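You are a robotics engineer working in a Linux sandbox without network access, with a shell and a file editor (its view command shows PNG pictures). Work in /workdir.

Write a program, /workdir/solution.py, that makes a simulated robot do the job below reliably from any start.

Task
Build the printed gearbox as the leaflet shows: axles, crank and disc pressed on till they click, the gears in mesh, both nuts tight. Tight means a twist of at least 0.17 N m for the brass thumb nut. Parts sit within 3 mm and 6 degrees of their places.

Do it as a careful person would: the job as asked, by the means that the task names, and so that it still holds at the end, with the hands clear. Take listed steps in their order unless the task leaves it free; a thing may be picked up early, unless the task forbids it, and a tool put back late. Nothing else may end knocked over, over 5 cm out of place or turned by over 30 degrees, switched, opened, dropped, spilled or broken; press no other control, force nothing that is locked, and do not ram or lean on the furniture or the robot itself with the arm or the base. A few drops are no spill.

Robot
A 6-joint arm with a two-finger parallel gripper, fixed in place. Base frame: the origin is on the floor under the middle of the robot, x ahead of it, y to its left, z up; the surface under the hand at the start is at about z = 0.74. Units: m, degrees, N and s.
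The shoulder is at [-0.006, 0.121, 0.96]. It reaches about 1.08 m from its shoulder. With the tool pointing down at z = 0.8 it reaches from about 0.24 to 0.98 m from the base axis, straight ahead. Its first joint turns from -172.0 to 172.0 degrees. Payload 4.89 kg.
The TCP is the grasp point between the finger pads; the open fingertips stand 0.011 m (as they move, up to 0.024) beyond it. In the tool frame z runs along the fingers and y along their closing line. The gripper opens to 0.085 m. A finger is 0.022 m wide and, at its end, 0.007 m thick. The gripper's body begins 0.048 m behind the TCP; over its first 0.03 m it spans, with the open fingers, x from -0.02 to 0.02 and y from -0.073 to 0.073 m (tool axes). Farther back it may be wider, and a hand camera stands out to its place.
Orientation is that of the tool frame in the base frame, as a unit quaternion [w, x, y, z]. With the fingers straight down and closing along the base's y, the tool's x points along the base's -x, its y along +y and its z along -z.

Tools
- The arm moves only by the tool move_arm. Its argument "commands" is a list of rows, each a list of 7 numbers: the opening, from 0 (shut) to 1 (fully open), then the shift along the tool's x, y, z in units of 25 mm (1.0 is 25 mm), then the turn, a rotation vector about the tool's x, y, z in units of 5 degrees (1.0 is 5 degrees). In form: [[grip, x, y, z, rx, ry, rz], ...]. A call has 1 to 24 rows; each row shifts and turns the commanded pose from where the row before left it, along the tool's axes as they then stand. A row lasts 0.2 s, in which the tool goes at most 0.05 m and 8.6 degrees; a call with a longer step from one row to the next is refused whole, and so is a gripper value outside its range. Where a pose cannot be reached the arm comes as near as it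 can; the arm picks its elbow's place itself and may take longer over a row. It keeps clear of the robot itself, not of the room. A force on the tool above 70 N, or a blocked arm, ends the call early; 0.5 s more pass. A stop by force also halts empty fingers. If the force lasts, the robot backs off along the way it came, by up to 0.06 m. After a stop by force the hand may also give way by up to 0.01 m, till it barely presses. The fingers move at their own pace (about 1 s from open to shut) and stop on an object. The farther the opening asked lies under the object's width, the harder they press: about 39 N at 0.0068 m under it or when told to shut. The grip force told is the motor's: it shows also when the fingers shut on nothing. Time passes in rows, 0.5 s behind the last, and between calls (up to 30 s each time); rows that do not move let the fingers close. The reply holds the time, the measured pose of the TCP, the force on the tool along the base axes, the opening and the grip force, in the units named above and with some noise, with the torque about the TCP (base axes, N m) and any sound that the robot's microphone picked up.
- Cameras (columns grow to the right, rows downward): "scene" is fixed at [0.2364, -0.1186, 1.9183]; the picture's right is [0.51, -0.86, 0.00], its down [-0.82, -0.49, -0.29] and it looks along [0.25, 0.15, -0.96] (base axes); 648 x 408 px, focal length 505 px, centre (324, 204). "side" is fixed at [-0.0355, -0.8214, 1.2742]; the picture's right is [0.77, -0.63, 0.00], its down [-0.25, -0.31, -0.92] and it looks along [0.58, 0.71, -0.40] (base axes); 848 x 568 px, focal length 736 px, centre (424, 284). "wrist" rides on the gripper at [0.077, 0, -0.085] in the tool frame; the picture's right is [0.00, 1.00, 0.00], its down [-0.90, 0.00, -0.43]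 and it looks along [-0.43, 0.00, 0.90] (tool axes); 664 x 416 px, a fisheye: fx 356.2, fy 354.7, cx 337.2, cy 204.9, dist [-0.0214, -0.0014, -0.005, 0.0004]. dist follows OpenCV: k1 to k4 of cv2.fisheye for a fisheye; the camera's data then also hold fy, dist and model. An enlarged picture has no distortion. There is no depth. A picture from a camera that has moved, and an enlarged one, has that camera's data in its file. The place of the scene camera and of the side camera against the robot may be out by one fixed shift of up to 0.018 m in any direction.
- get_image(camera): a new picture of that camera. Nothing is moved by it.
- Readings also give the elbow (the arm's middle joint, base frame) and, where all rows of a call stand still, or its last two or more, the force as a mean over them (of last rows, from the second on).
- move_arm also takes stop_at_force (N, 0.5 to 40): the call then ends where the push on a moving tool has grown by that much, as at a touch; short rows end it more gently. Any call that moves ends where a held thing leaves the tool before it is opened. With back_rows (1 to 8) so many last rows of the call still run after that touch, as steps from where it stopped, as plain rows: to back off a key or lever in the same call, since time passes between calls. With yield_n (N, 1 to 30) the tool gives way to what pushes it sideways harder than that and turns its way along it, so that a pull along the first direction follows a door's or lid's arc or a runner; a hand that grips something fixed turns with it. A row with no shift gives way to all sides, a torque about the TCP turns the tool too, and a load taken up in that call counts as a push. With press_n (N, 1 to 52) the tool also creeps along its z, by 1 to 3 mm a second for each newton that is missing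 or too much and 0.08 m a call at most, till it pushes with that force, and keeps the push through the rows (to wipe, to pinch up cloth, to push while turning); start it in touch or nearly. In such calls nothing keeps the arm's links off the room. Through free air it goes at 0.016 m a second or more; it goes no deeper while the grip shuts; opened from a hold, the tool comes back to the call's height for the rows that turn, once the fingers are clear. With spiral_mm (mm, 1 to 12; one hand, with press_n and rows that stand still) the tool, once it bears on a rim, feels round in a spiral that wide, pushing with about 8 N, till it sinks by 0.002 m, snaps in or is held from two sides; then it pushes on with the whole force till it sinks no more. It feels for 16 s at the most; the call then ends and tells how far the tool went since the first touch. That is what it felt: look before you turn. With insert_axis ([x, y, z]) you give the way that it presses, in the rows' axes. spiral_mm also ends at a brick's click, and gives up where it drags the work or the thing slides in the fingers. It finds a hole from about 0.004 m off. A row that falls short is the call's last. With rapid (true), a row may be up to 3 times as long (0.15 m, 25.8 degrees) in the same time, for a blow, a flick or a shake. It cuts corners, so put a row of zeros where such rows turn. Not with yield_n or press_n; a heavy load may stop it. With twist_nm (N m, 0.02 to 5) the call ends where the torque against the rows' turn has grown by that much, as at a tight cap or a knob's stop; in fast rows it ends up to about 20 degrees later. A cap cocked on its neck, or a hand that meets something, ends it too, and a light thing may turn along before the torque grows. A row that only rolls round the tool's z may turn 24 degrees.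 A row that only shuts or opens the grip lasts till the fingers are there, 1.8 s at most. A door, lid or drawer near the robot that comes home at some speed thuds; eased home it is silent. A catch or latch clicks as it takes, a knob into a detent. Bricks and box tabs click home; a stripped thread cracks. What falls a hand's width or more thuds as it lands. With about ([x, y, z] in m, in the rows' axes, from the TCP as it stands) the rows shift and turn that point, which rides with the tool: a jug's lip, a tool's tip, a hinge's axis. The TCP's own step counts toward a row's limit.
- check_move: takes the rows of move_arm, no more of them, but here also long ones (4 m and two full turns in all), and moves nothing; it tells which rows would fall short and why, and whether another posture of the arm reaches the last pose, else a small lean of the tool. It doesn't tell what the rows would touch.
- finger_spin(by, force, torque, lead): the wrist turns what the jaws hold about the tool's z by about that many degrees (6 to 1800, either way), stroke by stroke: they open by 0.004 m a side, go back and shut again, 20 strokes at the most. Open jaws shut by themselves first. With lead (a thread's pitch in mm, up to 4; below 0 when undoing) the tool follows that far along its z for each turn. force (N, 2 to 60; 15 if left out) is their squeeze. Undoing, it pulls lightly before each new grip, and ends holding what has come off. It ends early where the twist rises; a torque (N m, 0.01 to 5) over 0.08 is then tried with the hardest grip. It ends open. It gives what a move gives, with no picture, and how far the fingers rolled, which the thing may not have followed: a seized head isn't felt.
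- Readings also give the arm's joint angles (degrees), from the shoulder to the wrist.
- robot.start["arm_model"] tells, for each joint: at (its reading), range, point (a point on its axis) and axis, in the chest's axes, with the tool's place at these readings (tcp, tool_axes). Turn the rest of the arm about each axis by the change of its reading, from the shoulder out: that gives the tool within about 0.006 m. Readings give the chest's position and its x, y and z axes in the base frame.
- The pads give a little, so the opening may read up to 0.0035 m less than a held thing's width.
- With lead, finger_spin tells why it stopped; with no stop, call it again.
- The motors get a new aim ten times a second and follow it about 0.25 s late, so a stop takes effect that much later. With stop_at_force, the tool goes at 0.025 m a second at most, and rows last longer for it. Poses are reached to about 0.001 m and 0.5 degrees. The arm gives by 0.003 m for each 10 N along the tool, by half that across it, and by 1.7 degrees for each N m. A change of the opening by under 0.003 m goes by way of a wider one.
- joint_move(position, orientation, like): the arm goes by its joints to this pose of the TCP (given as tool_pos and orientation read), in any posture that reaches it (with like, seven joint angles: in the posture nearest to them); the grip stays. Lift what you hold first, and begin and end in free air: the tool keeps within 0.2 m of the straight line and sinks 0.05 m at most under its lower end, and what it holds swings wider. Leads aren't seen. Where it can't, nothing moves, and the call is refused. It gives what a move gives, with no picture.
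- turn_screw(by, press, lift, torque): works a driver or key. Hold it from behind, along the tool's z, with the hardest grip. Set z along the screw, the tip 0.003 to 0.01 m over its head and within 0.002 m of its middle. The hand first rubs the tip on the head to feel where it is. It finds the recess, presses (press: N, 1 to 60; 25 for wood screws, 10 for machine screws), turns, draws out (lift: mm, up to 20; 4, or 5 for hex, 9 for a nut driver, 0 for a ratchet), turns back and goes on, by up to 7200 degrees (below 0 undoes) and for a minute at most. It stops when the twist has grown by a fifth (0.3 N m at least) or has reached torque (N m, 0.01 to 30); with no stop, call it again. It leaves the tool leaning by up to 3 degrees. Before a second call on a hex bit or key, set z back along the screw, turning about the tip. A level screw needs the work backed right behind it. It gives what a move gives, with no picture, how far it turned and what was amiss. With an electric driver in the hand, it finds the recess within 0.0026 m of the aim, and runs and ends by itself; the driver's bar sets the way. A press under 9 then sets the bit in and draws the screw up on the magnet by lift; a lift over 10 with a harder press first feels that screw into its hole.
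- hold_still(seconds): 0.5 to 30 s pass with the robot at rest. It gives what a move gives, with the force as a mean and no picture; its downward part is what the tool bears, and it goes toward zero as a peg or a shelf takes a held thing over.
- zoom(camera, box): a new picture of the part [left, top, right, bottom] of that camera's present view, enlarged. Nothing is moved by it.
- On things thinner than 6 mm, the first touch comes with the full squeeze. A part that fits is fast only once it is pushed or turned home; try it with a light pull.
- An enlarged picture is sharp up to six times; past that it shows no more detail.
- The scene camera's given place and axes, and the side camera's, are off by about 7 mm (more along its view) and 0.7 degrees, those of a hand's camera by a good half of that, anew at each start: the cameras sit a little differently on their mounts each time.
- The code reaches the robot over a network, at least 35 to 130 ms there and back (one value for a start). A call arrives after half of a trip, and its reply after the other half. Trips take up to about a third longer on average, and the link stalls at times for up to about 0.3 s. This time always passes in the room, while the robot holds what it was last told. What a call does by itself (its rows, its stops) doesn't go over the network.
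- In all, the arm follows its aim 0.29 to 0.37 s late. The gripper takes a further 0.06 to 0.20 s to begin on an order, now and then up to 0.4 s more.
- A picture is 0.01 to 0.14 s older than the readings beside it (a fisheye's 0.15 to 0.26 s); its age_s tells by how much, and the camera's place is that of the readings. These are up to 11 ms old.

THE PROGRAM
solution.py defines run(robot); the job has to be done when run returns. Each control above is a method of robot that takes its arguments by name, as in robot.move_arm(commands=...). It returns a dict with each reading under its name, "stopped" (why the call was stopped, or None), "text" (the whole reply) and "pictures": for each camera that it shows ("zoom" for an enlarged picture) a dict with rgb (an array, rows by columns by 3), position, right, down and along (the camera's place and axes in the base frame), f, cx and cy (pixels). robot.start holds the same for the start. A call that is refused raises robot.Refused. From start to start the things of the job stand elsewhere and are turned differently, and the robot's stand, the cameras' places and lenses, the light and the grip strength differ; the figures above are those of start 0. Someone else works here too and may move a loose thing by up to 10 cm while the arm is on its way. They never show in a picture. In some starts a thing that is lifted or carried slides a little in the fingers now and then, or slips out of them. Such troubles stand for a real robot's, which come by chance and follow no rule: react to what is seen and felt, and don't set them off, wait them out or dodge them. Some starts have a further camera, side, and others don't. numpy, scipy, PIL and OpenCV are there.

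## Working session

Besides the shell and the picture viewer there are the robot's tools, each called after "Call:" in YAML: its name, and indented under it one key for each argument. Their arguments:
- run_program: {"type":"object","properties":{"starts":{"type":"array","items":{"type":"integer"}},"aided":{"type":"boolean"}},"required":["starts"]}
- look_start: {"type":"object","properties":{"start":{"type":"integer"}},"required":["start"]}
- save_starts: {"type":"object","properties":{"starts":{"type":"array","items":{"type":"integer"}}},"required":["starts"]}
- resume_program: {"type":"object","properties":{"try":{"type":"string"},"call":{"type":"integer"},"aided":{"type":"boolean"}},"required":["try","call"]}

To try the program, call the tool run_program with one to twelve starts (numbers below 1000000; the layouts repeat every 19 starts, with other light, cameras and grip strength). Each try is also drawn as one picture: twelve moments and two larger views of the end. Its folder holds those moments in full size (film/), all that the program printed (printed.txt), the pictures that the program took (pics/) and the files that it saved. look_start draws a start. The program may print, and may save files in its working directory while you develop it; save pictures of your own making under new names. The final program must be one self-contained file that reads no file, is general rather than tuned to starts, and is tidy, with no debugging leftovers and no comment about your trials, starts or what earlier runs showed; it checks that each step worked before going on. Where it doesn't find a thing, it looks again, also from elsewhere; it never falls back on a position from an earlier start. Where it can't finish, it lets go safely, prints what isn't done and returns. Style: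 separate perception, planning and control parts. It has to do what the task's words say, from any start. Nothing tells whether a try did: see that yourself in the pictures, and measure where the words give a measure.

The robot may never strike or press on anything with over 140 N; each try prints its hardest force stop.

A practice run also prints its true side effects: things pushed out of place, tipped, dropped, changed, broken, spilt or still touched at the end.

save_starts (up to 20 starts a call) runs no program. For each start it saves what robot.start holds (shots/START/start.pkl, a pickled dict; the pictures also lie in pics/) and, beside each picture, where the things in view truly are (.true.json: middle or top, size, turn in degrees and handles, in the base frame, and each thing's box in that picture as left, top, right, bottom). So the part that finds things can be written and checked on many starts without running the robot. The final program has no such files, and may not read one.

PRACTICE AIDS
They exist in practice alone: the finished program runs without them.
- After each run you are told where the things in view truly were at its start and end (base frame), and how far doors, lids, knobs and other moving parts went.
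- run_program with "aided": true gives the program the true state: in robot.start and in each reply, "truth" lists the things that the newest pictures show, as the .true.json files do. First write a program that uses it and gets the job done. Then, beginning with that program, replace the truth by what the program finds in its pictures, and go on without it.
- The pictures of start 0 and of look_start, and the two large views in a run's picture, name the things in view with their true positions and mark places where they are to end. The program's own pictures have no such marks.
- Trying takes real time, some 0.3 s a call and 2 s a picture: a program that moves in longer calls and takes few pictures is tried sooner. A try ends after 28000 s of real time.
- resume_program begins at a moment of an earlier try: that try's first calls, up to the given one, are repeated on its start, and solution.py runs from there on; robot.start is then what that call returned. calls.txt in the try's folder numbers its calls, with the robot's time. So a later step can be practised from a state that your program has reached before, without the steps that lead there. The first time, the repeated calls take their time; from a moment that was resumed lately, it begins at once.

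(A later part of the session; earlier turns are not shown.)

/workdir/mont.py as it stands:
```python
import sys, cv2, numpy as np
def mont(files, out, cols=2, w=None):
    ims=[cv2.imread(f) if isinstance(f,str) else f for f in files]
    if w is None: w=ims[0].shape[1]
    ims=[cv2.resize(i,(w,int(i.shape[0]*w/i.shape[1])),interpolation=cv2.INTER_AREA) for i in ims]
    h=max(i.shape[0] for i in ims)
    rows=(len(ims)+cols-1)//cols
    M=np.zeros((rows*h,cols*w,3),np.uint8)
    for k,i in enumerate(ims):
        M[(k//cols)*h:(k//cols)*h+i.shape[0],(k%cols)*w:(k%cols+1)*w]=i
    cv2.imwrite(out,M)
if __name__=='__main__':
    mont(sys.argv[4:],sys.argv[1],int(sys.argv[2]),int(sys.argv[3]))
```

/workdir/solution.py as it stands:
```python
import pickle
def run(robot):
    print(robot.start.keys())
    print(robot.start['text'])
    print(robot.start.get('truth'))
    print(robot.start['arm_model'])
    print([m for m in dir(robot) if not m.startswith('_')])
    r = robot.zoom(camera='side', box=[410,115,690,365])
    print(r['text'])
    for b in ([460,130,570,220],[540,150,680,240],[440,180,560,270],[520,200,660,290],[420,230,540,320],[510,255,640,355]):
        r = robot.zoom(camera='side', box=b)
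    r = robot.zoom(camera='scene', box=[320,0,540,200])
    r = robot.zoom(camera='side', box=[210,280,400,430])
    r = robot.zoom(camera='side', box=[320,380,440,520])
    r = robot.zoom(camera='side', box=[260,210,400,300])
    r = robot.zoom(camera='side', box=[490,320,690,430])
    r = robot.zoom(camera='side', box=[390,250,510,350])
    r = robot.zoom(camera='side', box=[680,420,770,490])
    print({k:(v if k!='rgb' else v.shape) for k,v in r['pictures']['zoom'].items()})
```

View /workdir/v/a.png

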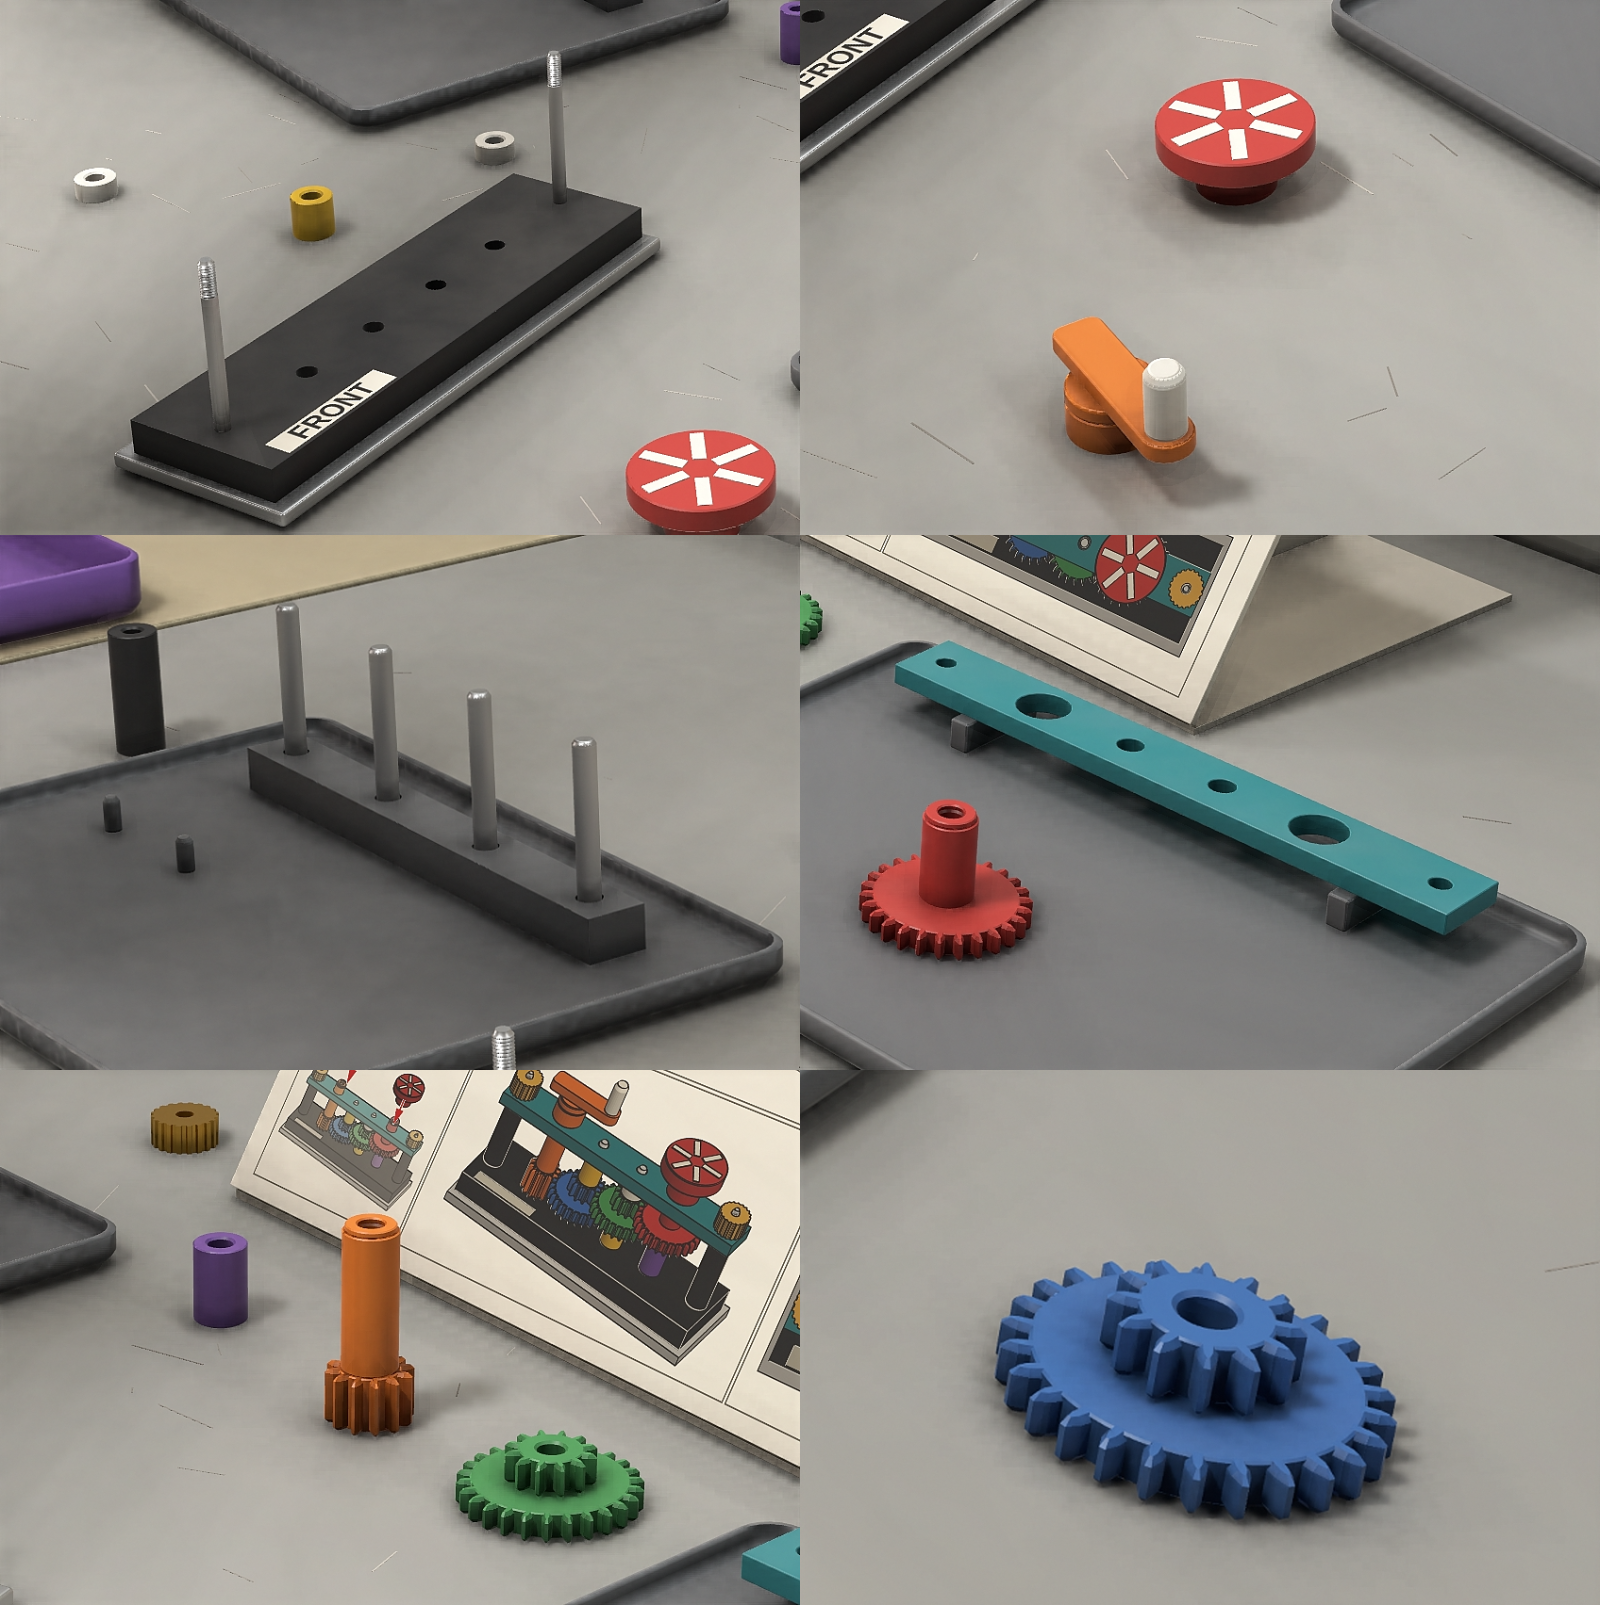

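```bash
cd /workdir && ls shots/*/pics | head -30; cat > t1.py <<'EOF'
import pickle, cv2, numpy as np, json, glob
from mont import mont
ims=[]
for s in range(19):
    st=pickle.load(open(f'shots/{s}/start.pkl','rb'))
    P=st['pictures']
    print(s, list(P), st['tool_pos'], st['orientation'], st['chest position'], st['joint angles'])
    for k,p in P.items(): print('   ',k,p['rgb'].shape, p['position'], p['along'], p['f'], p.get('dist'))
    ims.append(P['scene']['rgb'][:,:,::-1].copy())
mont(ims[:9],'v/a.png',3,648)
mont(ims[9:],'v/b.png',3,648)
EOF
python3 t1.py
```

```text
shots/0/pics:
000_scene.json
000_scene.png
000_scene.true.json
000_side.json
000_side.png
000_side.true.json
000_wrist.json
000_wrist.png
000_wrist.true.json

shots/1/pics:
000_scene.json
000_scene.png
000_scene.true.json
000_side.json
000_side.png
000_side.true.json
000_wrist.json
000_wrist.png
000_wrist.true.json

shots/10/pics:
000_scene.json
000_scene.png
000_scene.true.json
000_side.json
000_side.png
000_side.true.json
000_wrist.json
0 ['scene', 'wrist', 'side'] [0.3632, 0.3161, 1.0438] [0.0, 0.0, 1.0, 0.0] [0.0, 0.0, 0.9601] [28.4, -8.5, 0.0, 112.5, 104.0, 90.0, 28.4]
    scene (408, 648, 3) [ 0.2364 -0.1186  1.9183] [ 0.2516  0.1497 -0.9562] 504.6 None
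    wrist (416, 664, 3) [0.2861 0.3169 1.1274] [ 0.4305 -0.001  -0.9026] 356.2 [-0.0214 -0.0014 -0.005   0.0004]
    side (568, 848, 3) [-0.0355 -0.8214  1.2742] [ 0.5826  0.709  -0.3974] 736.1 None
1 ['scene', 'wrist', 'side'] [0.2846, 0.3464, 1.0329] [-0.001, -0.001, 1.0, 0.0] [-0.0, -0.0001, 0.9599] [38.0, -12.0, 0.0, 116.8, 104.8, 90.0, 38.0]
    scene (408, 648, 3) [0.3318 0.1836 1.8495] [ 0.3024  0.0274 -0.9528] 560.5 None
    wrist (416, 664, 3) [0.2082 0.3452 1.1165] [ 0.4291  0.0022 -0.9033] 356.2 [-0.0214 -0.0014 -0.005   0.0004]
    side (568, 848, 3) [0.0746 0.9651 1.1623] [ 0.6173 -0.7169 -0.3239] 780.3 None
2 ['scene', 'wrist', 'side'] [0.5328, 0.323, 1.0304] [0.0, 0.0, 1.0, 0.0] [0.0, 0.0, 0.9602] [20.8, 10.7, 0.0, 94.8, 105.5, 90.0, 20.8]
    scene (408, 648, 3) [0.3965 0.2526 1.8828] [ 0.1953 -0.0548 -0.9792] 494.1 None
    wrist (416, 664, 3) [0.4563 0.3238 1.1143] [ 4.288e-01 -3.000e-04 -9.034e-01] 356.2 [-0.0214 -0.0014 -0.005   0.0004]
    side (568, 848, 3) [0.2037 0.9091 1.2512] [ 0.4705 -0.7637 -0.442 ] 743.5 None
3 ['scene', 'wrist', 'side'] [0.4385, 0.4337, 1.0132] [0.0, 0.0, 1.0, 0.0] [-0.0, -0.0002, 0.9599] [35.4, 11.8, 0.0, 96.1, 107.9, 90.0, 35.4]
    scene (408, 648, 3) [ 0.4147 -0.0785  1.8311] [ 0.1652  0.0706 -0.9837] 468.6 None
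    wrist (416, 664, 3) [0.3628 0.4342 1.0966] [ 0.4288  0.0012 -0.9034] 356.2 [-0.0214 -0.0014 -0.005   0.0004]
    side (568, 848, 3) [-0.0136 -0.6316  1.1186] [ 0.6966  0.6545 -0.2937] 777.5 None
4 ['scene', 'wrist', 'side'] [0.3879, 0.3495, 1.0245] [0.0, 0.0, 1.0, 0.0] [0.0, -0.0, 0.9599] [30.6, -1.8, 0.0, 109.4, 107.6, 90.0, 30.6]
    scene (408, 648, 3) [0.2707 0.2397 1.8161] [ 0.4152 -0.0839 -0.9059] 560.5 None
    wrist (416, 664, 3) [0.312  0.3485 1.1075] [ 4.303e-01  4.000e-04 -9.027e-01] 356.2 [-0.0214 -0.0014 -0.005   0.0004]
    side (568, 848, 3) [0.3345 1.0188 1.1254] [ 0.3425 -0.8809 -0.3268] 729.0 None
5 ['scene', 'wrist', 'side'] [0.2699, -0.3923, 1.0378] [0.0, 0.0, 1.0, 0.0] [-0.0, 0.0001, 0.9599] [-79.4, -7.4, 0.0, 112.4, 105.0, 90.0, -79.4]
    scene (408, 648, 3) [ 0.3853 -0.1227  1.8751] [ 0.1362 -0.1574 -0.9781] 507.9 None
    wrist (416, 664, 3) [ 0.194  -0.3918  1.1217] [ 4.300e-01  3.000e-04 -9.028e-01] 356.2 [-0.0214 -0.0014 -0.005   0.0004]
    side (568, 848, 3) [1.0794 0.3784 1.2903] [-0.5357 -0.6616 -0.5247] 668.1 None
6 ['scene', 'wrist', 'side'] [0.4647, -0.1667, 1.0659] [0.0, 0.0, 1.0, 0.0] [0.0001, -0.0002, 0.96] [-40.2, -9.3, 0.0, 109.8, 100.5, 90.0, -40.2]
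    scene (408, 648, 3) [0.3975 0.0735 1.8432] [ 0.2069  0.1896 -0.9598] 560.5 None
    wrist (416, 664, 3) [ 0.389  -0.1661  1.1496] [ 4.291e-01 -2.000e-04 -9.033e-01] 356.2 [-0.0214 -0.0014 -0.005   0.0004]
    side (568, 848, 3) [ 1.0661 -0.5557  1.1671] [-0.4837  0.7969 -0.362 ] 721.3 None
7 ['scene', 'wrist', 'side'] [0.4205, 0.2087, 1.0493] [0.0, 0.0, 1.0, 0.0] [0.0, -0.0, 0.96] [11.3, -12.0, 0.0, 114.4, 102.4, 90.0, 11.3]
    scene (408, 648, 3) [ 0.152  -0.0566  2.1436] [ 0.2318  0.1375 -0.963 ] 560.5 None
    wrist (416, 664, 3) [0.3441 0.2079 1.1333] [ 4.297e-01  4.000e-04 -9.029e-01] 356.2 [-0.0214 -0.0014 -0.005   0.0004]
    side (568, 848, 3) [ 0.1103 -0.732   1.0649] [ 0.5223  0.8149 -0.2513] 769.4 None
8 ['scene', 'wrist', 'side'] [0.55, -0.2862, 0.9867] [0.0, 0.0, 1.0, 0.0] [-0.0, 0.0003, 0.9598] [-43.9, 12.0, 0.0, 100.1, 112.0, 90.0, -43.9]
    scene (408, 648, 3) [ 0.4801 -0.0023  1.8346] [ 0.1485  0.     -0.9889] 446.4 None
    wrist (416, 664, 3) [ 0.4732 -0.2854  1.0708] [ 0.4305 -0.0012 -0.9026] 356.2 [-0.0214 -0.0014 -0.005   0.0004]
    side (568, 848, 3) [0.0055 0.6017 1.0837] [ 0.7728 -0.5887 -0.237 ] 780.3 None
9 ['scene', 'wrist', 'side'] [0.3651, 0.4604, 1.0099] [0.0, -0.001, 1.0, 0.0] [0.0001, -0.0, 0.9601] [42.4, 8.9, 0.0, 100.2, 109.1, 90.0, 42.3]
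    scene (408, 648, 3) [ 0.3409 -0.1633  1.8203] [ 0.1854  0.1742 -0.9671] 447.8 None
    wrist (416, 664, 3) [0.2872 0.4603 1.0934] [ 4.317e-01  4.000e-04 -9.020e-01] 356.2 [-0.0214 -0.0014 -0.005   0.0004]
    side (568, 848, 3) [-0.0577 -0.6271  1.2274] [ 0.572   0.6966 -0.4331] 704.9 None
10 ['scene', 'wrist', 'side'] [0.3995, -0.3143, 1.0895] [0.0, -0.001, 1.0, 0.0] [-0.0, -0.0, 0.96] [-59.6, -6.2, 0.0, 103.7, 97.5, 90.0, -59.7]
    scene (408, 648, 3) [0.3231 0.1792 1.8775] [ 0.2158 -0.0091 -0.9764] 492.3 None
    wrist (416, 664, 3) [ 0.322  -0.3152  1.1734] [ 0.4309  0.     -0.9024] 356.2 [-0.0214 -0.0014 -0.005   0.0004]
    side (568, 848, 3) [ 0.2775 -0.7978  1.1781] [ 0.3475  0.8694 -0.3513] 780.3 None
11 ['scene', 'wrist', 'side'] [0.4604, -0.1829, 1.013] [0.0, -0.001, 1.0, 0.0] [-0.0, -0.0, 0.96] [-42.3, -7.0, 0.0, 115.8, 108.9, 90.0, -42.3]
    scene (408, 648, 3) [0.3027 0.3111 1.782 ] [ 0.2513 -0.1887 -0.9493] 411.3 None
    wrist (416, 664, 3) [ 0.3834 -0.1823  1.0968] [ 4.309e-01 -3.000e-04 -9.024e-01] 356.2 [-0.0214 -0.0014 -0.005   0.0004]
    side (568, 848, 3) [0.0594 0.7968 1.1949] [ 0.5724 -0.7358 -0.362 ] 706.4 None
12 ['scene', 'wrist', 'side'] [0.5046, 0.2438, 0.9872] [0.0, 0.0, 1.0, 0.0] [0.0001, -0.0001, 0.96] [13.4, 3.9, 0.0, 109.3, 113.2, 90.0, 13.4]
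    scene (408, 648, 3) [0.374  0.2338 1.8942] [ 0.2644 -0.0954 -0.9597] 533.8 None
    wrist (416, 664, 3) [0.4274 0.2433 1.0714] [ 4.307e-01 -4.000e-04 -9.025e-01] 356.2 [-0.0214 -0.0014 -0.005   0.0004]
    side (568, 848, 3) [0.1131 0.9393 1.1193] [ 0.5767 -0.7656 -0.2851] 780.3 None
13 ['scene', 'wrist', 'side'] [0.4086, 0.3196, 0.9984] [0.0, 0.0, 1.0, 0.0] [-0.0001, -0.0, 0.96] [26.1, -1.5, 0.0, 113.1, 111.6, 90.0, 26.1]
    scene (408, 648, 3) [0.4103 0.13   1.7919] [ 0.1966  0.0153 -0.9804] 560.5 None
    wrist (416, 664, 3) [0.3325 0.3188 1.0822] [ 4.302e-01  2.000e-04 -9.027e-01] 356.2 [-0.0214 -0.0014 -0.005   0.0004]
    side (568, 848, 3) [0.2815 0.9546 1.1306] [ 0.3758 -0.8591 -0.3474] 701.6 None
14 ['scene', 'wrist', 'side'] [0.3593, 0.4064, 1.0354] [0.0, 0.0, 1.0, 0.0] [-0.0, 0.0001, 0.9599] [38.2, 1.3, 0.0, 104.6, 105.9, 90.0, 38.2]
    scene (408, 648, 3) [0.3194 0.236  1.7996] [ 0.3849 -0.1233 -0.9147] 560.5 None
    wrist (416, 664, 3) [0.2819 0.407  1.1195] [ 4.306e-01 -9.000e-04 -9.025e-01] 356.2 [-0.0214 -0.0014 -0.005   0.0004]
    side (568, 848, 3) [0.3551 0.9496 1.245 ] [ 0.4023 -0.7978 -0.449 ] 728.8 None
15 ['scene', 'wrist', 'side'] [0.5414, 0.1004, 1.009] [0.0, 0.0, 1.0, 0.0] [-0.0, -0.0, 0.96] [-4.0, 0.7, 0.0, 109.3, 109.9, 90.0, -4.0]
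    scene (408, 648, 3) [0.5656 0.2068 1.8656] [ 0.016   0.0181 -0.9997] 493.2 None
    wrist (416, 664, 3) [0.4634 0.1005 1.0927] [ 4.297e-01  6.000e-04 -9.030e-01] 356.2 [-0.0214 -0.0014 -0.005   0.0004]
    side (568, 848, 3) [0.2254 0.9374 1.0996] [ 0.5153 -0.8127 -0.272 ] 780.3 None
16 ['scene', 'wrist', 'side'] [0.558, -0.0547, 1.0917] [0.0, 0.0, 1.0, 0.0] [-0.0002, -0.0, 0.9598] [-21.8, -0.8, 0.0, 98.3, 97.5, 90.0, -21.8]
    scene (408, 648, 3) [0.2971 0.187  1.7671] [ 0.2638 -0.0833 -0.961 ] 496.6 None
    wrist (416, 664, 3) [ 0.4819 -0.0553  1.1754] [ 4.303e-01 -2.000e-04 -9.028e-01] 356.2 [-0.0214 -0.0014 -0.005   0.0004]
    side (568, 848, 3) [0.0217 0.7074 1.1265] [ 0.603  -0.725  -0.3329] 727.6 None
17 ['scene', 'wrist', 'side'] [0.5582, 0.0527, 1.0522] [0.0, 0.0, 1.0, 0.0] [0.0001, 0.0, 0.9601] [-9.5, 0.2, 0.0, 103.2, 103.4, 90.0, -9.5]
    scene (408, 648, 3) [0.9247 0.2849 1.7959] [-0.2058 -0.1467 -0.9675] 412.5 None
    wrist (416, 664, 3) [0.4805 0.0527 1.136 ] [ 4.310e-01  6.000e-04 -9.024e-01] 356.2 [-0.0214 -0.0014 -0.005   0.0004]
    side (568, 848, 3) [0.1256 0.7433 1.2134] [ 0.6182 -0.6659 -0.4177] 780.3 None
18 ['scene', 'wrist', 'side'] [0.3437, 0.2657, 1.0611] [0.0, 0.0, 1.0, 0.0] [-0.0002, 0.0001, 0.9601] [22.9, -16.7, 0.0, 116.1, 99.4, 90.0, 22.9]
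    scene (408, 648, 3) [0.4353 0.0091 1.8922] [ 0.1419  0.0426 -0.989 ] 525.7 None
    wrist (416, 664, 3) [0.2676 0.2654 1.1451] [ 4.305e-01  9.000e-04 -9.025e-01] 356.2 [-0.0214 -0.0014 -0.005   0.0004]
    side (568, 848, 3) [ 0.0741 -0.73    1.2449] [ 0.574   0.7061 -0.4147] 777.6 None
```

View /workdir/v/a.png

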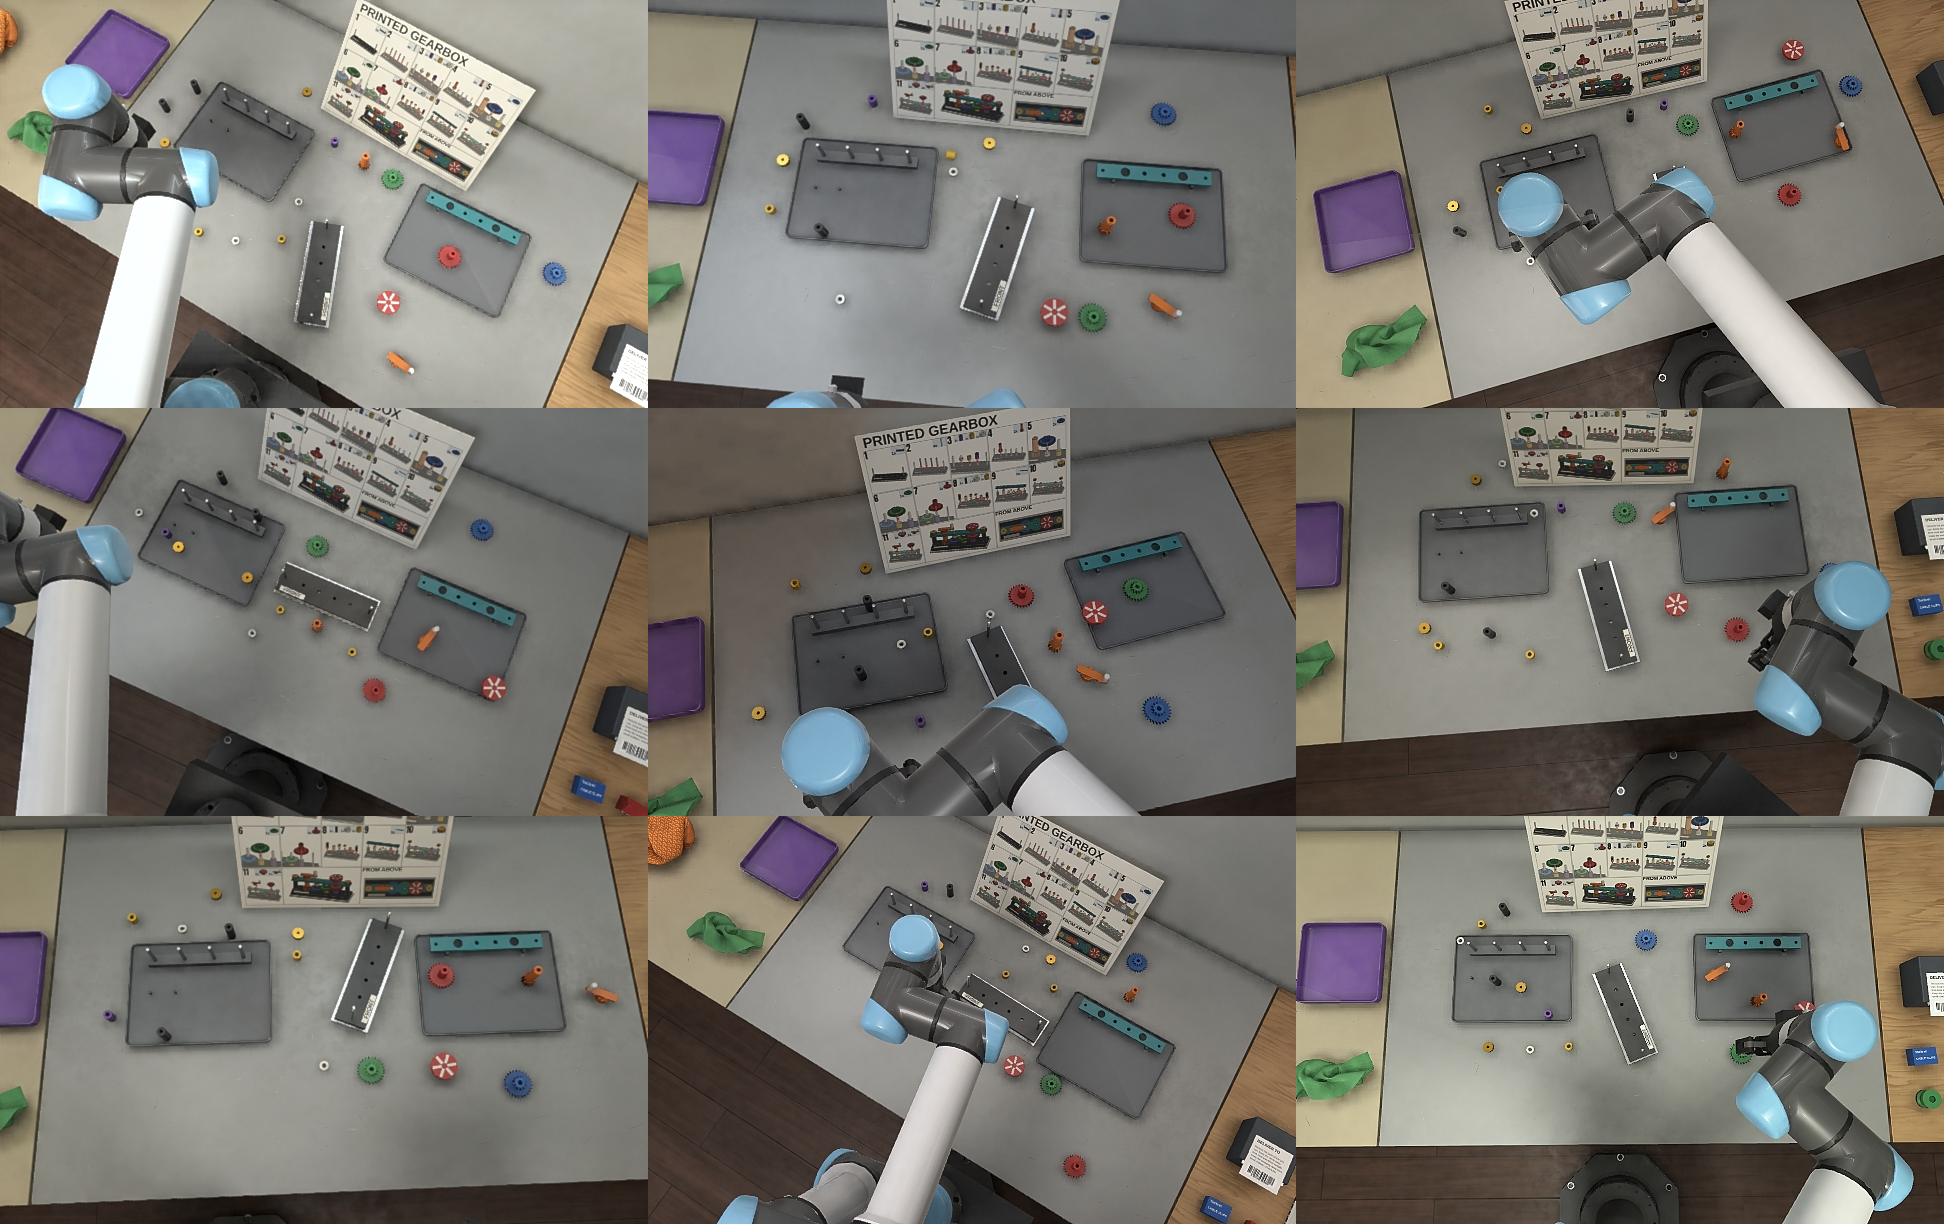

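View /workdir/v/b.png

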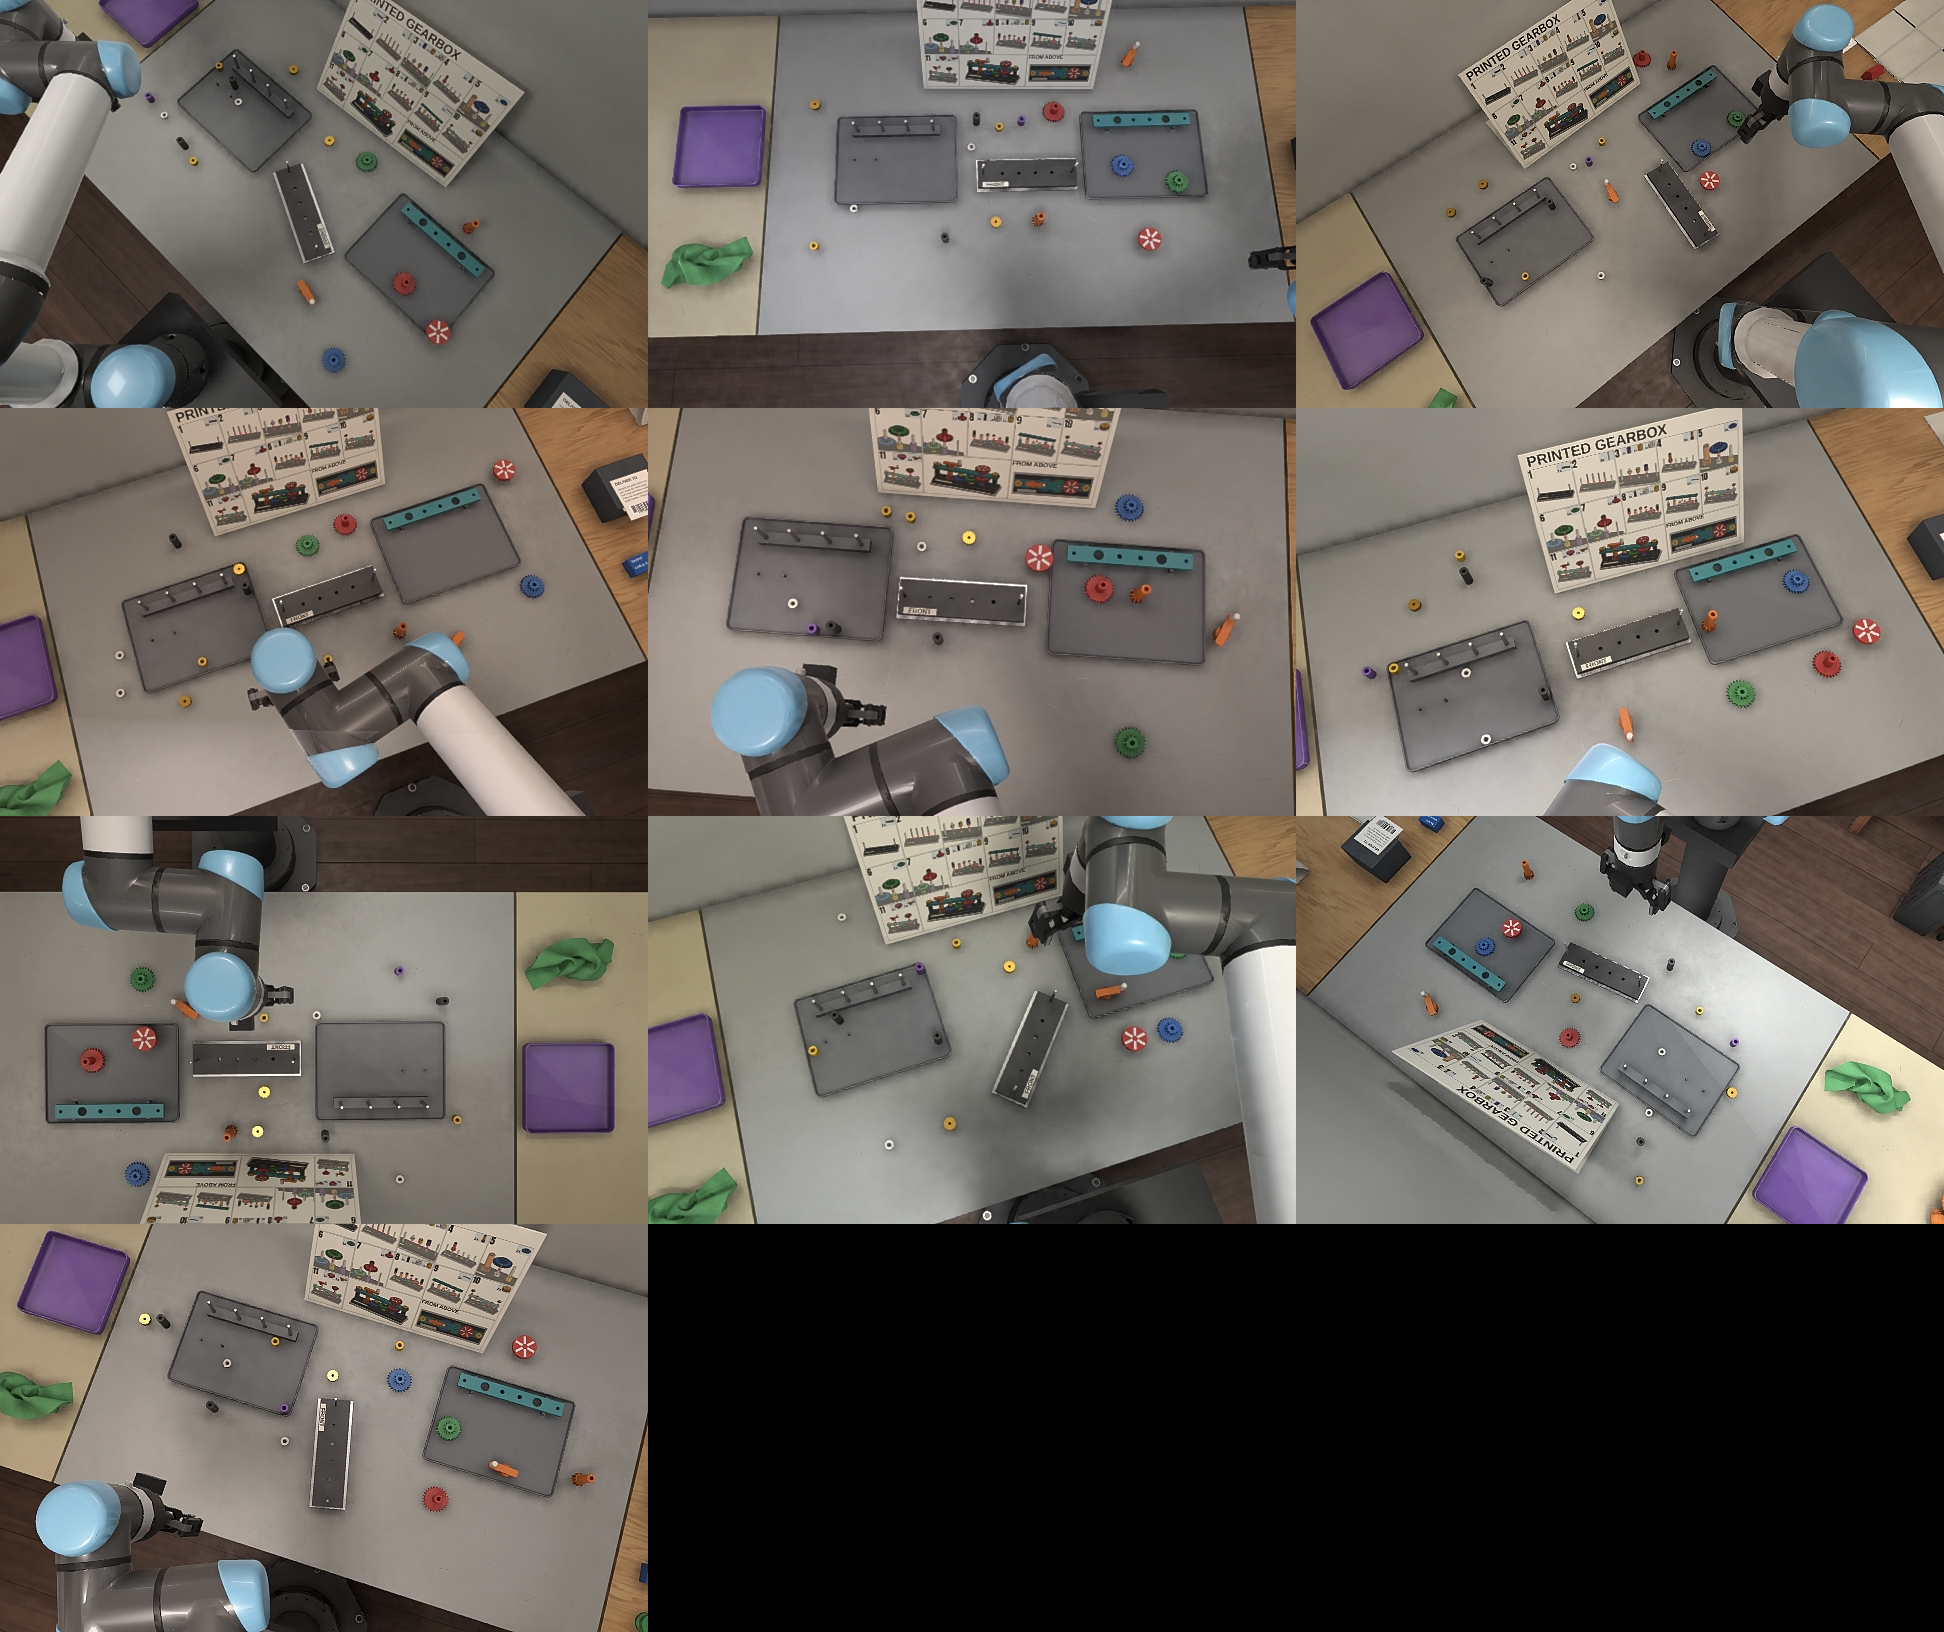

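```bash
cd /workdir && cat > t2.py <<'EOF'
import json,glob
for s in range(19):
    T={}
    for f in glob.glob(f'shots/{s}/pics/*.true.json'):
        for t in json.load(open(f))['things']:
            T[(t['name'],tuple(t['centre']))]=t
    print(s, len(T), ' | '.join(f"{n.split()[0][:4]}{n.split()[-1][:2]} {c[0]:.2f},{c[1]:.2f} z{round(t['foot_top_z'][0]*1000-740)}"+(f" TILT{t['tilt']}" if t['tilt'] else '')+(f" y{t['yaw']:.0f}" if n in('gearbox base','bridge bar') else '') for (n,c),t in sorted(T.items())))
EOF
python3 t2.py
```

```text
0 16 bluege 0.67,-0.50 z0 | bridba 0.69,-0.27 z18 y-88 | bridpi 0.57,0.53 z0 | bridpi 0.65,0.49 z0 | gearba 0.40,-0.03 z0 y21 | greege 0.69,-0.07 z0 | longsp 0.70,0.10 z0 | medisp 0.34,0.27 z0 | medisp 0.42,0.09 z0 | oranpi 0.69,0.01 z0 | redge 0.59,-0.27 z6 | shorsp 0.37,0.18 z0 | shorsp 0.53,0.10 z0 | steeax 0.67,0.28 z6 | steeax 0.67,0.34 z6 | steeax 0.67,0.40 z6
1 16 bluege 0.93,-0.16 z0 | bridba 0.78,-0.14 z18 y-90 | bridpi 0.60,0.52 z6 | bridpi 0.84,0.60 z0 | gearba 0.58,0.17 z0 y-14 | greege 0.48,-0.02 z0 | longsp 0.90,0.46 z0 | medisp 0.64,0.64 z0 | medisp 0.79,0.28 z-4 TILT90 | oranpi 0.66,-0.04 z6 | redge 0.70,-0.19 z6 | shorsp 0.47,0.47 z0 | shorsp 0.76,0.28 z0 | steeax 0.77,0.42 z6 | steeax 0.77,0.48 z6 | steeax 0.77,0.55 z6
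2 16 bluege 0.75,-0.44 z0 | bridba 0.78,-0.23 z18 y-90 | bridpi 0.65,0.56 z0 | bridpi 0.81,0.11 z0 | gearba 0.54,0.06 z0 y-1 | greege 0.76,-0.02 z0 | longsp 0.82,0.02 z0 | medisp 0.72,0.45 z6 | medisp 0.93,0.44 z0 | oranpi 0.71,-0.12 z6 | redge 0.53,-0.20 z0 | shorsp 0.54,0.43 z0 | shorsp 0.64,0.32 z6 | steeax 0.76,0.32 z6 | steeax 0.76,0.38 z6 | steeax 0.76,0.43 z6
3 16 bluege 0.91,-0.26 z0 | bridba 0.73,-0.28 z18 y-90 | bridpi 0.72,0.24 z6 | bridpi 0.77,0.36 z0 | gearba 0.61,0.01 z0 y-90 | greege 0.71,0.08 z0 | longsp 0.60,0.42 z6 | medisp 0.52,-0.09 z0 | medisp 0.54,0.10 z0 | oranpi 0.54,0.00 z0 | redge 0.46,-0.17 z0 | shorsp 0.46,0.13 z0 | shorsp 0.62,0.51 z0 | steeax 0.69,0.28 z6 | steeax 0.69,0.34 z6 | steeax 0.69,0.40 z6
4 16 bluege 0.47,-0.18 z0 | bridba 0.81,-0.24 z18 y-86 | bridpi 0.65,0.37 z6 | bridpi 0.80,0.34 z6 | gearba 0.58,0.09 z0 y12 | greege 0.73,-0.22 z6 | longsp 0.54,0.27 z0 | medisp 0.71,0.23 z6 | medisp 0.88,0.48 z0 | oranpi 0.64,-0.02 z0 | redge 0.76,0.02 z0 | shorsp 0.70,0.29 z6 | shorsp 0.73,0.09 z0 | steeax 0.77,0.33 z6 | steeax 0.77,0.39 z6 | steeax 0.77,0.45 z6
5 16 bluege 0.22,-0.68 z0 | bridba 0.49,-0.68 z18 y-135 | bridpi 0.70,-0.08 z0 | bridpi 0.84,-0.09 z6 | gearba 0.54,-0.28 z0 y-34 | greege 0.67,-0.49 z0 | longsp 0.79,-0.40 z0 | medisp 0.61,-0.10 z0 | medisp 0.77,0.01 z0 | oranpi 0.56,-0.71 z0 | redge 0.30,-0.44 z0 | shorsp 0.82,-0.35 z6 | shorsp 0.97,-0.39 z0 | steeax 0.88,-0.28 z6 | steeax 0.92,-0.23 z6 | steeax 0.96,-0.19 z6
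6 16 bluege 0.78,-0.09 z0 | bridba 0.96,0.14 z18 y-45 | bridpi 0.38,0.48 z6 | bridpi 0.62,0.54 z0 | gearba 0.75,0.27 z0 y22 | greege 0.61,0.14 z0 | longsp 0.33,0.59 z0 | medisp 0.51,0.72 z0 | medisp 0.68,0.41 z0 | oranpi 0.96,0.02 z6 | redge 0.85,0.16 z6 | shorsp 0.55,0.21 z0 | shorsp 0.56,0.63 z0 | steeax 0.47,0.61 z6 | steeax 0.52,0.57 z6 | steeax 0.56,0.52 z6
7 16 bluege 0.86,-0.14 z0 | bridba 0.68,-0.18 z18 y-90 | bridpi 0.36,0.37 z0 | bridpi 0.78,0.39 z0 | gearba 0.56,0.10 z0 y-92 | greege 0.46,-0.10 z0 | longsp 0.76,0.46 z0 | medisp 0.65,0.14 z0 | medisp 0.68,0.01 z0 | oranpi 0.76,-0.17 z0 | redge 0.32,-0.25 z0 | shorsp 0.60,0.40 z6 | shorsp 0.74,0.13 z0 | steeax 0.67,0.38 z6 | steeax 0.67,0.43 z6 | steeax 0.67,0.49 z6
8 16 bluege 0.84,-0.07 z0 | bridba 0.83,-0.34 z18 y-90 | bridpi 0.74,0.29 z6 | bridpi 0.92,0.28 z0 | gearba 0.66,-0.02 z0 y21 | greege 0.56,-0.30 z0 | longsp 0.66,0.16 z6 | medisp 0.58,0.12 z0 | medisp 0.89,0.34 z0 | oranpi 0.68,-0.34 z6 | redge 0.94,-0.32 z0 | shorsp 0.57,0.21 z0 | shorsp 0.84,0.39 z6 | steeax 0.82,0.23 z6 | steeax 0.82,0.28 z6 | steeax 0.82,0.34 z6
9 16 bluege 0.31,-0.23 z0 | bridba 0.68,-0.23 z18 y-90 | bridpi 0.42,0.39 z0 | bridpi 0.62,0.42 z6 | gearba 0.50,0.05 z0 y63 | greege 0.71,0.03 z0 | longsp 0.45,0.55 z0 | medisp 0.41,0.34 z0 | medisp 0.64,0.49 z6 | oranpi 0.75,-0.27 z0 | redge 0.54,-0.24 z6 | shorsp 0.44,0.49 z0 | shorsp 0.60,0.38 z6 | steeax 0.67,0.33 z6 | steeax 0.67,0.39 z6 | steeax 0.67,0.45 z6
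10 16 bluege 0.67,-0.18 z6 | bridba 0.78,-0.23 z18 y-90 | bridpi 0.50,0.24 z0 | bridpi 0.79,0.16 z0 | gearba 0.65,0.05 z0 y-90 | greege 0.63,-0.31 z6 | longsp 0.79,0.05 z0 | medisp 0.49,0.54 z0 | medisp 0.77,0.11 z0 | oranpi 0.54,0.03 z0 | redge 0.81,-0.03 z0 | shorsp 0.58,0.45 z0 | shorsp 0.72,0.17 z0 | steeax 0.77,0.33 z6 | steeax 0.77,0.39 z6 | steeax 0.77,0.45 z6
11 16 bluege 0.57,-0.17 z6 | bridba 0.73,-0.23 z18 y-90 | bridpi 0.61,0.49 z6 | bridpi 0.68,0.25 z6 | gearba 0.48,-0.02 z0 y-5 | greege 0.58,-0.31 z6 | longsp 0.72,0.10 z0 | medisp 0.56,0.41 z6 | medisp 0.75,0.04 z0 | oranpi 0.83,-0.28 z0 | redge 0.90,-0.22 z0 | shorsp 0.45,0.26 z0 | shorsp 0.74,0.14 z0 | steeax 0.72,0.33 z6 | steeax 0.72,0.39 z6 | steeax 0.72,0.45 z6
12 16 bluege 0.58,-0.33 z0 | bridba 0.83,-0.18 z18 y-90 | bridpi 0.79,0.28 z6 | bridpi 0.95,0.39 z0 | gearba 0.71,0.11 z0 y-90 | greege 0.85,0.11 z0 | longsp 0.63,0.23 z0 | medisp 0.58,0.16 z0 | medisp 0.66,0.41 z6 | oranpi 0.58,-0.01 z0 | redge 0.87,0.01 z0 | shorsp 0.66,0.60 z0 | shorsp 0.74,0.58 z0 | steeax 0.82,0.38 z6 | steeax 0.82,0.43 z6 | steeax 0.82,0.49 z6
13 16 bluege 0.83,-0.14 z0 | bridba 0.73,-0.14 z18 y-90 | bridpi 0.55,0.21 z0 | bridpi 0.56,0.40 z6 | gearba 0.62,0.17 z0 y-89 | greege 0.39,-0.15 z0 | longsp 0.55,0.43 z6 | medisp 0.78,0.28 z0 | medisp 0.79,0.33 z0 | oranpi 0.66,-0.15 z6 | redge 0.67,-0.08 z6 | shorsp 0.60,0.48 z6 | shorsp 0.72,0.25 z0 | steeax 0.72,0.42 z6 | steeax 0.72,0.48 z6 | steeax 0.72,0.55 z6
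14 16 bluege 0.70,-0.28 z6 | bridba 0.78,-0.18 z18 y-90 | bridpi 0.63,0.28 z6 | bridpi 0.92,0.37 z0 | gearba 0.69,0.10 z0 y-90 | greege 0.52,-0.07 z0 | longsp 0.78,0.59 z0 | medisp 0.77,0.55 z6 | medisp 0.98,0.38 z0 | oranpi 0.67,-0.07 z6 | redge 0.52,-0.26 z0 | shorsp 0.58,0.41 z6 | shorsp 0.72,0.42 z6 | steeax 0.75,0.51 z6 | steeax 0.75,0.45 z6 | steeax 0.75,0.39 z6
15 16 bluege 0.92,-0.18 z0 | bridba 0.78,-0.23 z18 y-90 | bridpi 0.54,0.49 z0 | bridpi 0.84,0.23 z0 | gearba 0.67,0.06 z0 y-90 | greege 0.49,-0.17 z0 | longsp 0.48,0.40 z0 | medisp 0.58,0.10 z0 | medisp 0.81,0.53 z0 | oranpi 0.83,0.02 z0 | redge 0.67,-0.28 z6 | shorsp 0.57,0.21 z0 | shorsp 0.94,0.40 z0 | steeax 0.77,0.33 z6 | steeax 0.77,0.39 z6 | steeax 0.77,0.45 z6
16 16 bluege 0.42,-0.29 z0 | bridba 0.68,-0.28 z18 y-90 | bridpi 0.54,0.18 z6 | bridpi 0.64,0.37 z6 | gearba 0.47,0.00 z0 y-41 | greege 0.59,-0.38 z6 | longsp 0.70,0.17 z6 | medisp 0.59,0.43 z6 | medisp 0.74,0.08 z0 | oranpi 0.69,-0.08 z0 | redge 0.82,-0.27 z0 | shorsp 0.36,0.33 z0 | shorsp 0.88,0.31 z0 | steeax 0.67,0.40 z6 | steeax 0.68,0.34 z6 | steeax 0.68,0.28 z6
17 16 bluege 0.76,-0.29 z6 | bridba 0.83,-0.28 z18 y-90 | bridpi 0.52,0.15 z0 | bridpi 0.94,0.35 z0 | gearba 0.64,0.02 z0 y100 | greege 0.52,-0.13 z0 | longsp 0.60,0.40 z0 | medisp 0.58,0.28 z0 | medisp 1.01,0.39 z0 | oranpi 0.52,-0.33 z0 | redge 0.83,0.05 z0 | shorsp 0.73,0.27 z6 | shorsp 0.87,0.33 z0 | steeax 0.82,0.28 z6 | steeax 0.82,0.34 z6 | steeax 0.82,0.40 z6
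18 16 bluege 0.74,-0.05 z0 | bridba 0.78,-0.28 z18 y-90 | bridpi 0.56,0.33 z0 | bridpi 0.71,0.49 z0 | gearba 0.54,0.05 z0 y-167 | greege 0.67,-0.18 z6 | longsp 0.60,0.17 z6 | medisp 0.74,0.24 z6 | medisp 0.82,-0.02 z0 | oranpi 0.65,-0.47 z0 | redge 0.51,-0.19 z0 | shorsp 0.54,0.15 z0 | shorsp 0.66,0.33 z6 | steeax 0.77,0.28 z6 | steeax 0.77,0.34 z6 | steeax 0.77,0.40 z6
```

```bash
cd /workdir && cat > lib0.py <<'EOF'
import numpy as np, pickle, time
from scipy.spatial.transform import Rotation as Rot
def down(yaw, pitch=0.0, roll=0.0):
    return Rot.from_euler('z',yaw,degrees=True).as_matrix()@np.diag([-1.,1,-1])@Rot.from_euler('yx',[pitch,roll],degrees=True).as_matrix()
def qmat(q): return Rot.from_quat([q[1],q[2],q[3],q[0]]).as_matrix()
class Arm:
    def __init__(s,robot):
        s.r=robot; s.take(robot.start); s.grip=min(1,robot.start['finger_gap']/0.085); s.log=[]
        s.cp,s.cR=s.p.copy(),s.R.copy()
    def take(s,r):
        s.last=r
        if 'tool_pos' in r:
            s.p=np.array(r['tool_pos']); s.R=qmat(r['orientation'])
        return r
    def rows(s,p0,R0,p,R,grip,step=0.045,turn=8):
        rv=Rot.from_matrix(R0.T@R).as_rotvec()
        n=int(max(1,np.ceil(np.linalg.norm(p-p0)/step),np.ceil(np.degrees(np.linalg.norm(rv))/turn)))
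        out=[];Rk=R0
        for k in range(n):
            out.append([grip,*(Rk.T@(p-p0)/n/0.025),*(np.degrees(rv)/n/5)])
            Rk=Rk@Rot.from_rotvec(rv/n).as_matrix()
        return [[float(v) for v in r] for r in out]
    def go(s,p,R=None,grip=None,step=0.045,still=1,show=True,**kw):
        p=np.array(p,float); R=s.R if R is None else R
        if grip is not None: s.grip=grip
        rows=s.rows(s.p,s.R,p,R,s.grip,step)+[[s.grip,0,0,0,0,0,0]]*still
        t=time.time()
        while rows:
            r=s.take(s.r.move_arm(commands=rows[:24],**kw)); rows=rows[24:]
            if r['stopped']: break
        if show: print('go',np.round(p,4),'err mm',np.round((s.p-p)*1000,2),'deg',np.round(np.degrees(Rot.from_matrix(s.R@R.T).as_rotvec()),2),'F',r['ft_force'],'gap',r['finger_gap'],r['finger_force'],'t',r['time'],r['stopped'],list(r['pictures']),round(time.time()-t,1))
        return r
    def pic(s,box=None,cam='wrist'):
        r=s.r.get_image(camera=cam) if box is None else s.r.zoom(camera=cam,box=[int(v) for v in box])
        p=dict(r['pictures']['zoom' if box is not None else cam]); p['tool_pos']=r.get('tool_pos',s.p); p['orientation']=r.get('orientation'); p['p']=s.p; p['R']=s.R
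        s.log.append(p); return p
    def save(s,n='log.pkl'): pickle.dump(s.log,open(n,'wb'))
EOF
cat > e1.py <<'EOF'
def run(robot):
    a=Arm(robot)
    B=np.array([0.403,-0.026,0.76])
    r=a.go(B+[0,0,0.2],down(21))
    print(r['text'])
    r=robot.get_image(camera='wrist'); print(r['text'], r.keys())
    r=robot.zoom(camera='wrist',box=[200,50,470,300]); print(r['text'], {k:(v if k!='rgb' else v.shape) for k,v in r['pictures']['zoom'].items()})
    for yaw,h in ((21,0.2),(21,0.12),(111,0.12),(111,0.2),(-69,0.2),(-69,0.12),(-140,0.15)):
        a.go(B+[0,0,h],down(yaw))
        a.go(B+[0,0,h],down(yaw))
        p=a.pic()
        print(a.last['joint angles'], a.R.T@(p['position']-a.p))
        a.pic([200,50,470,300])
    a.save()
EOF
cat lib0.py e1.py > solution.py
```

```text
(no output)
```

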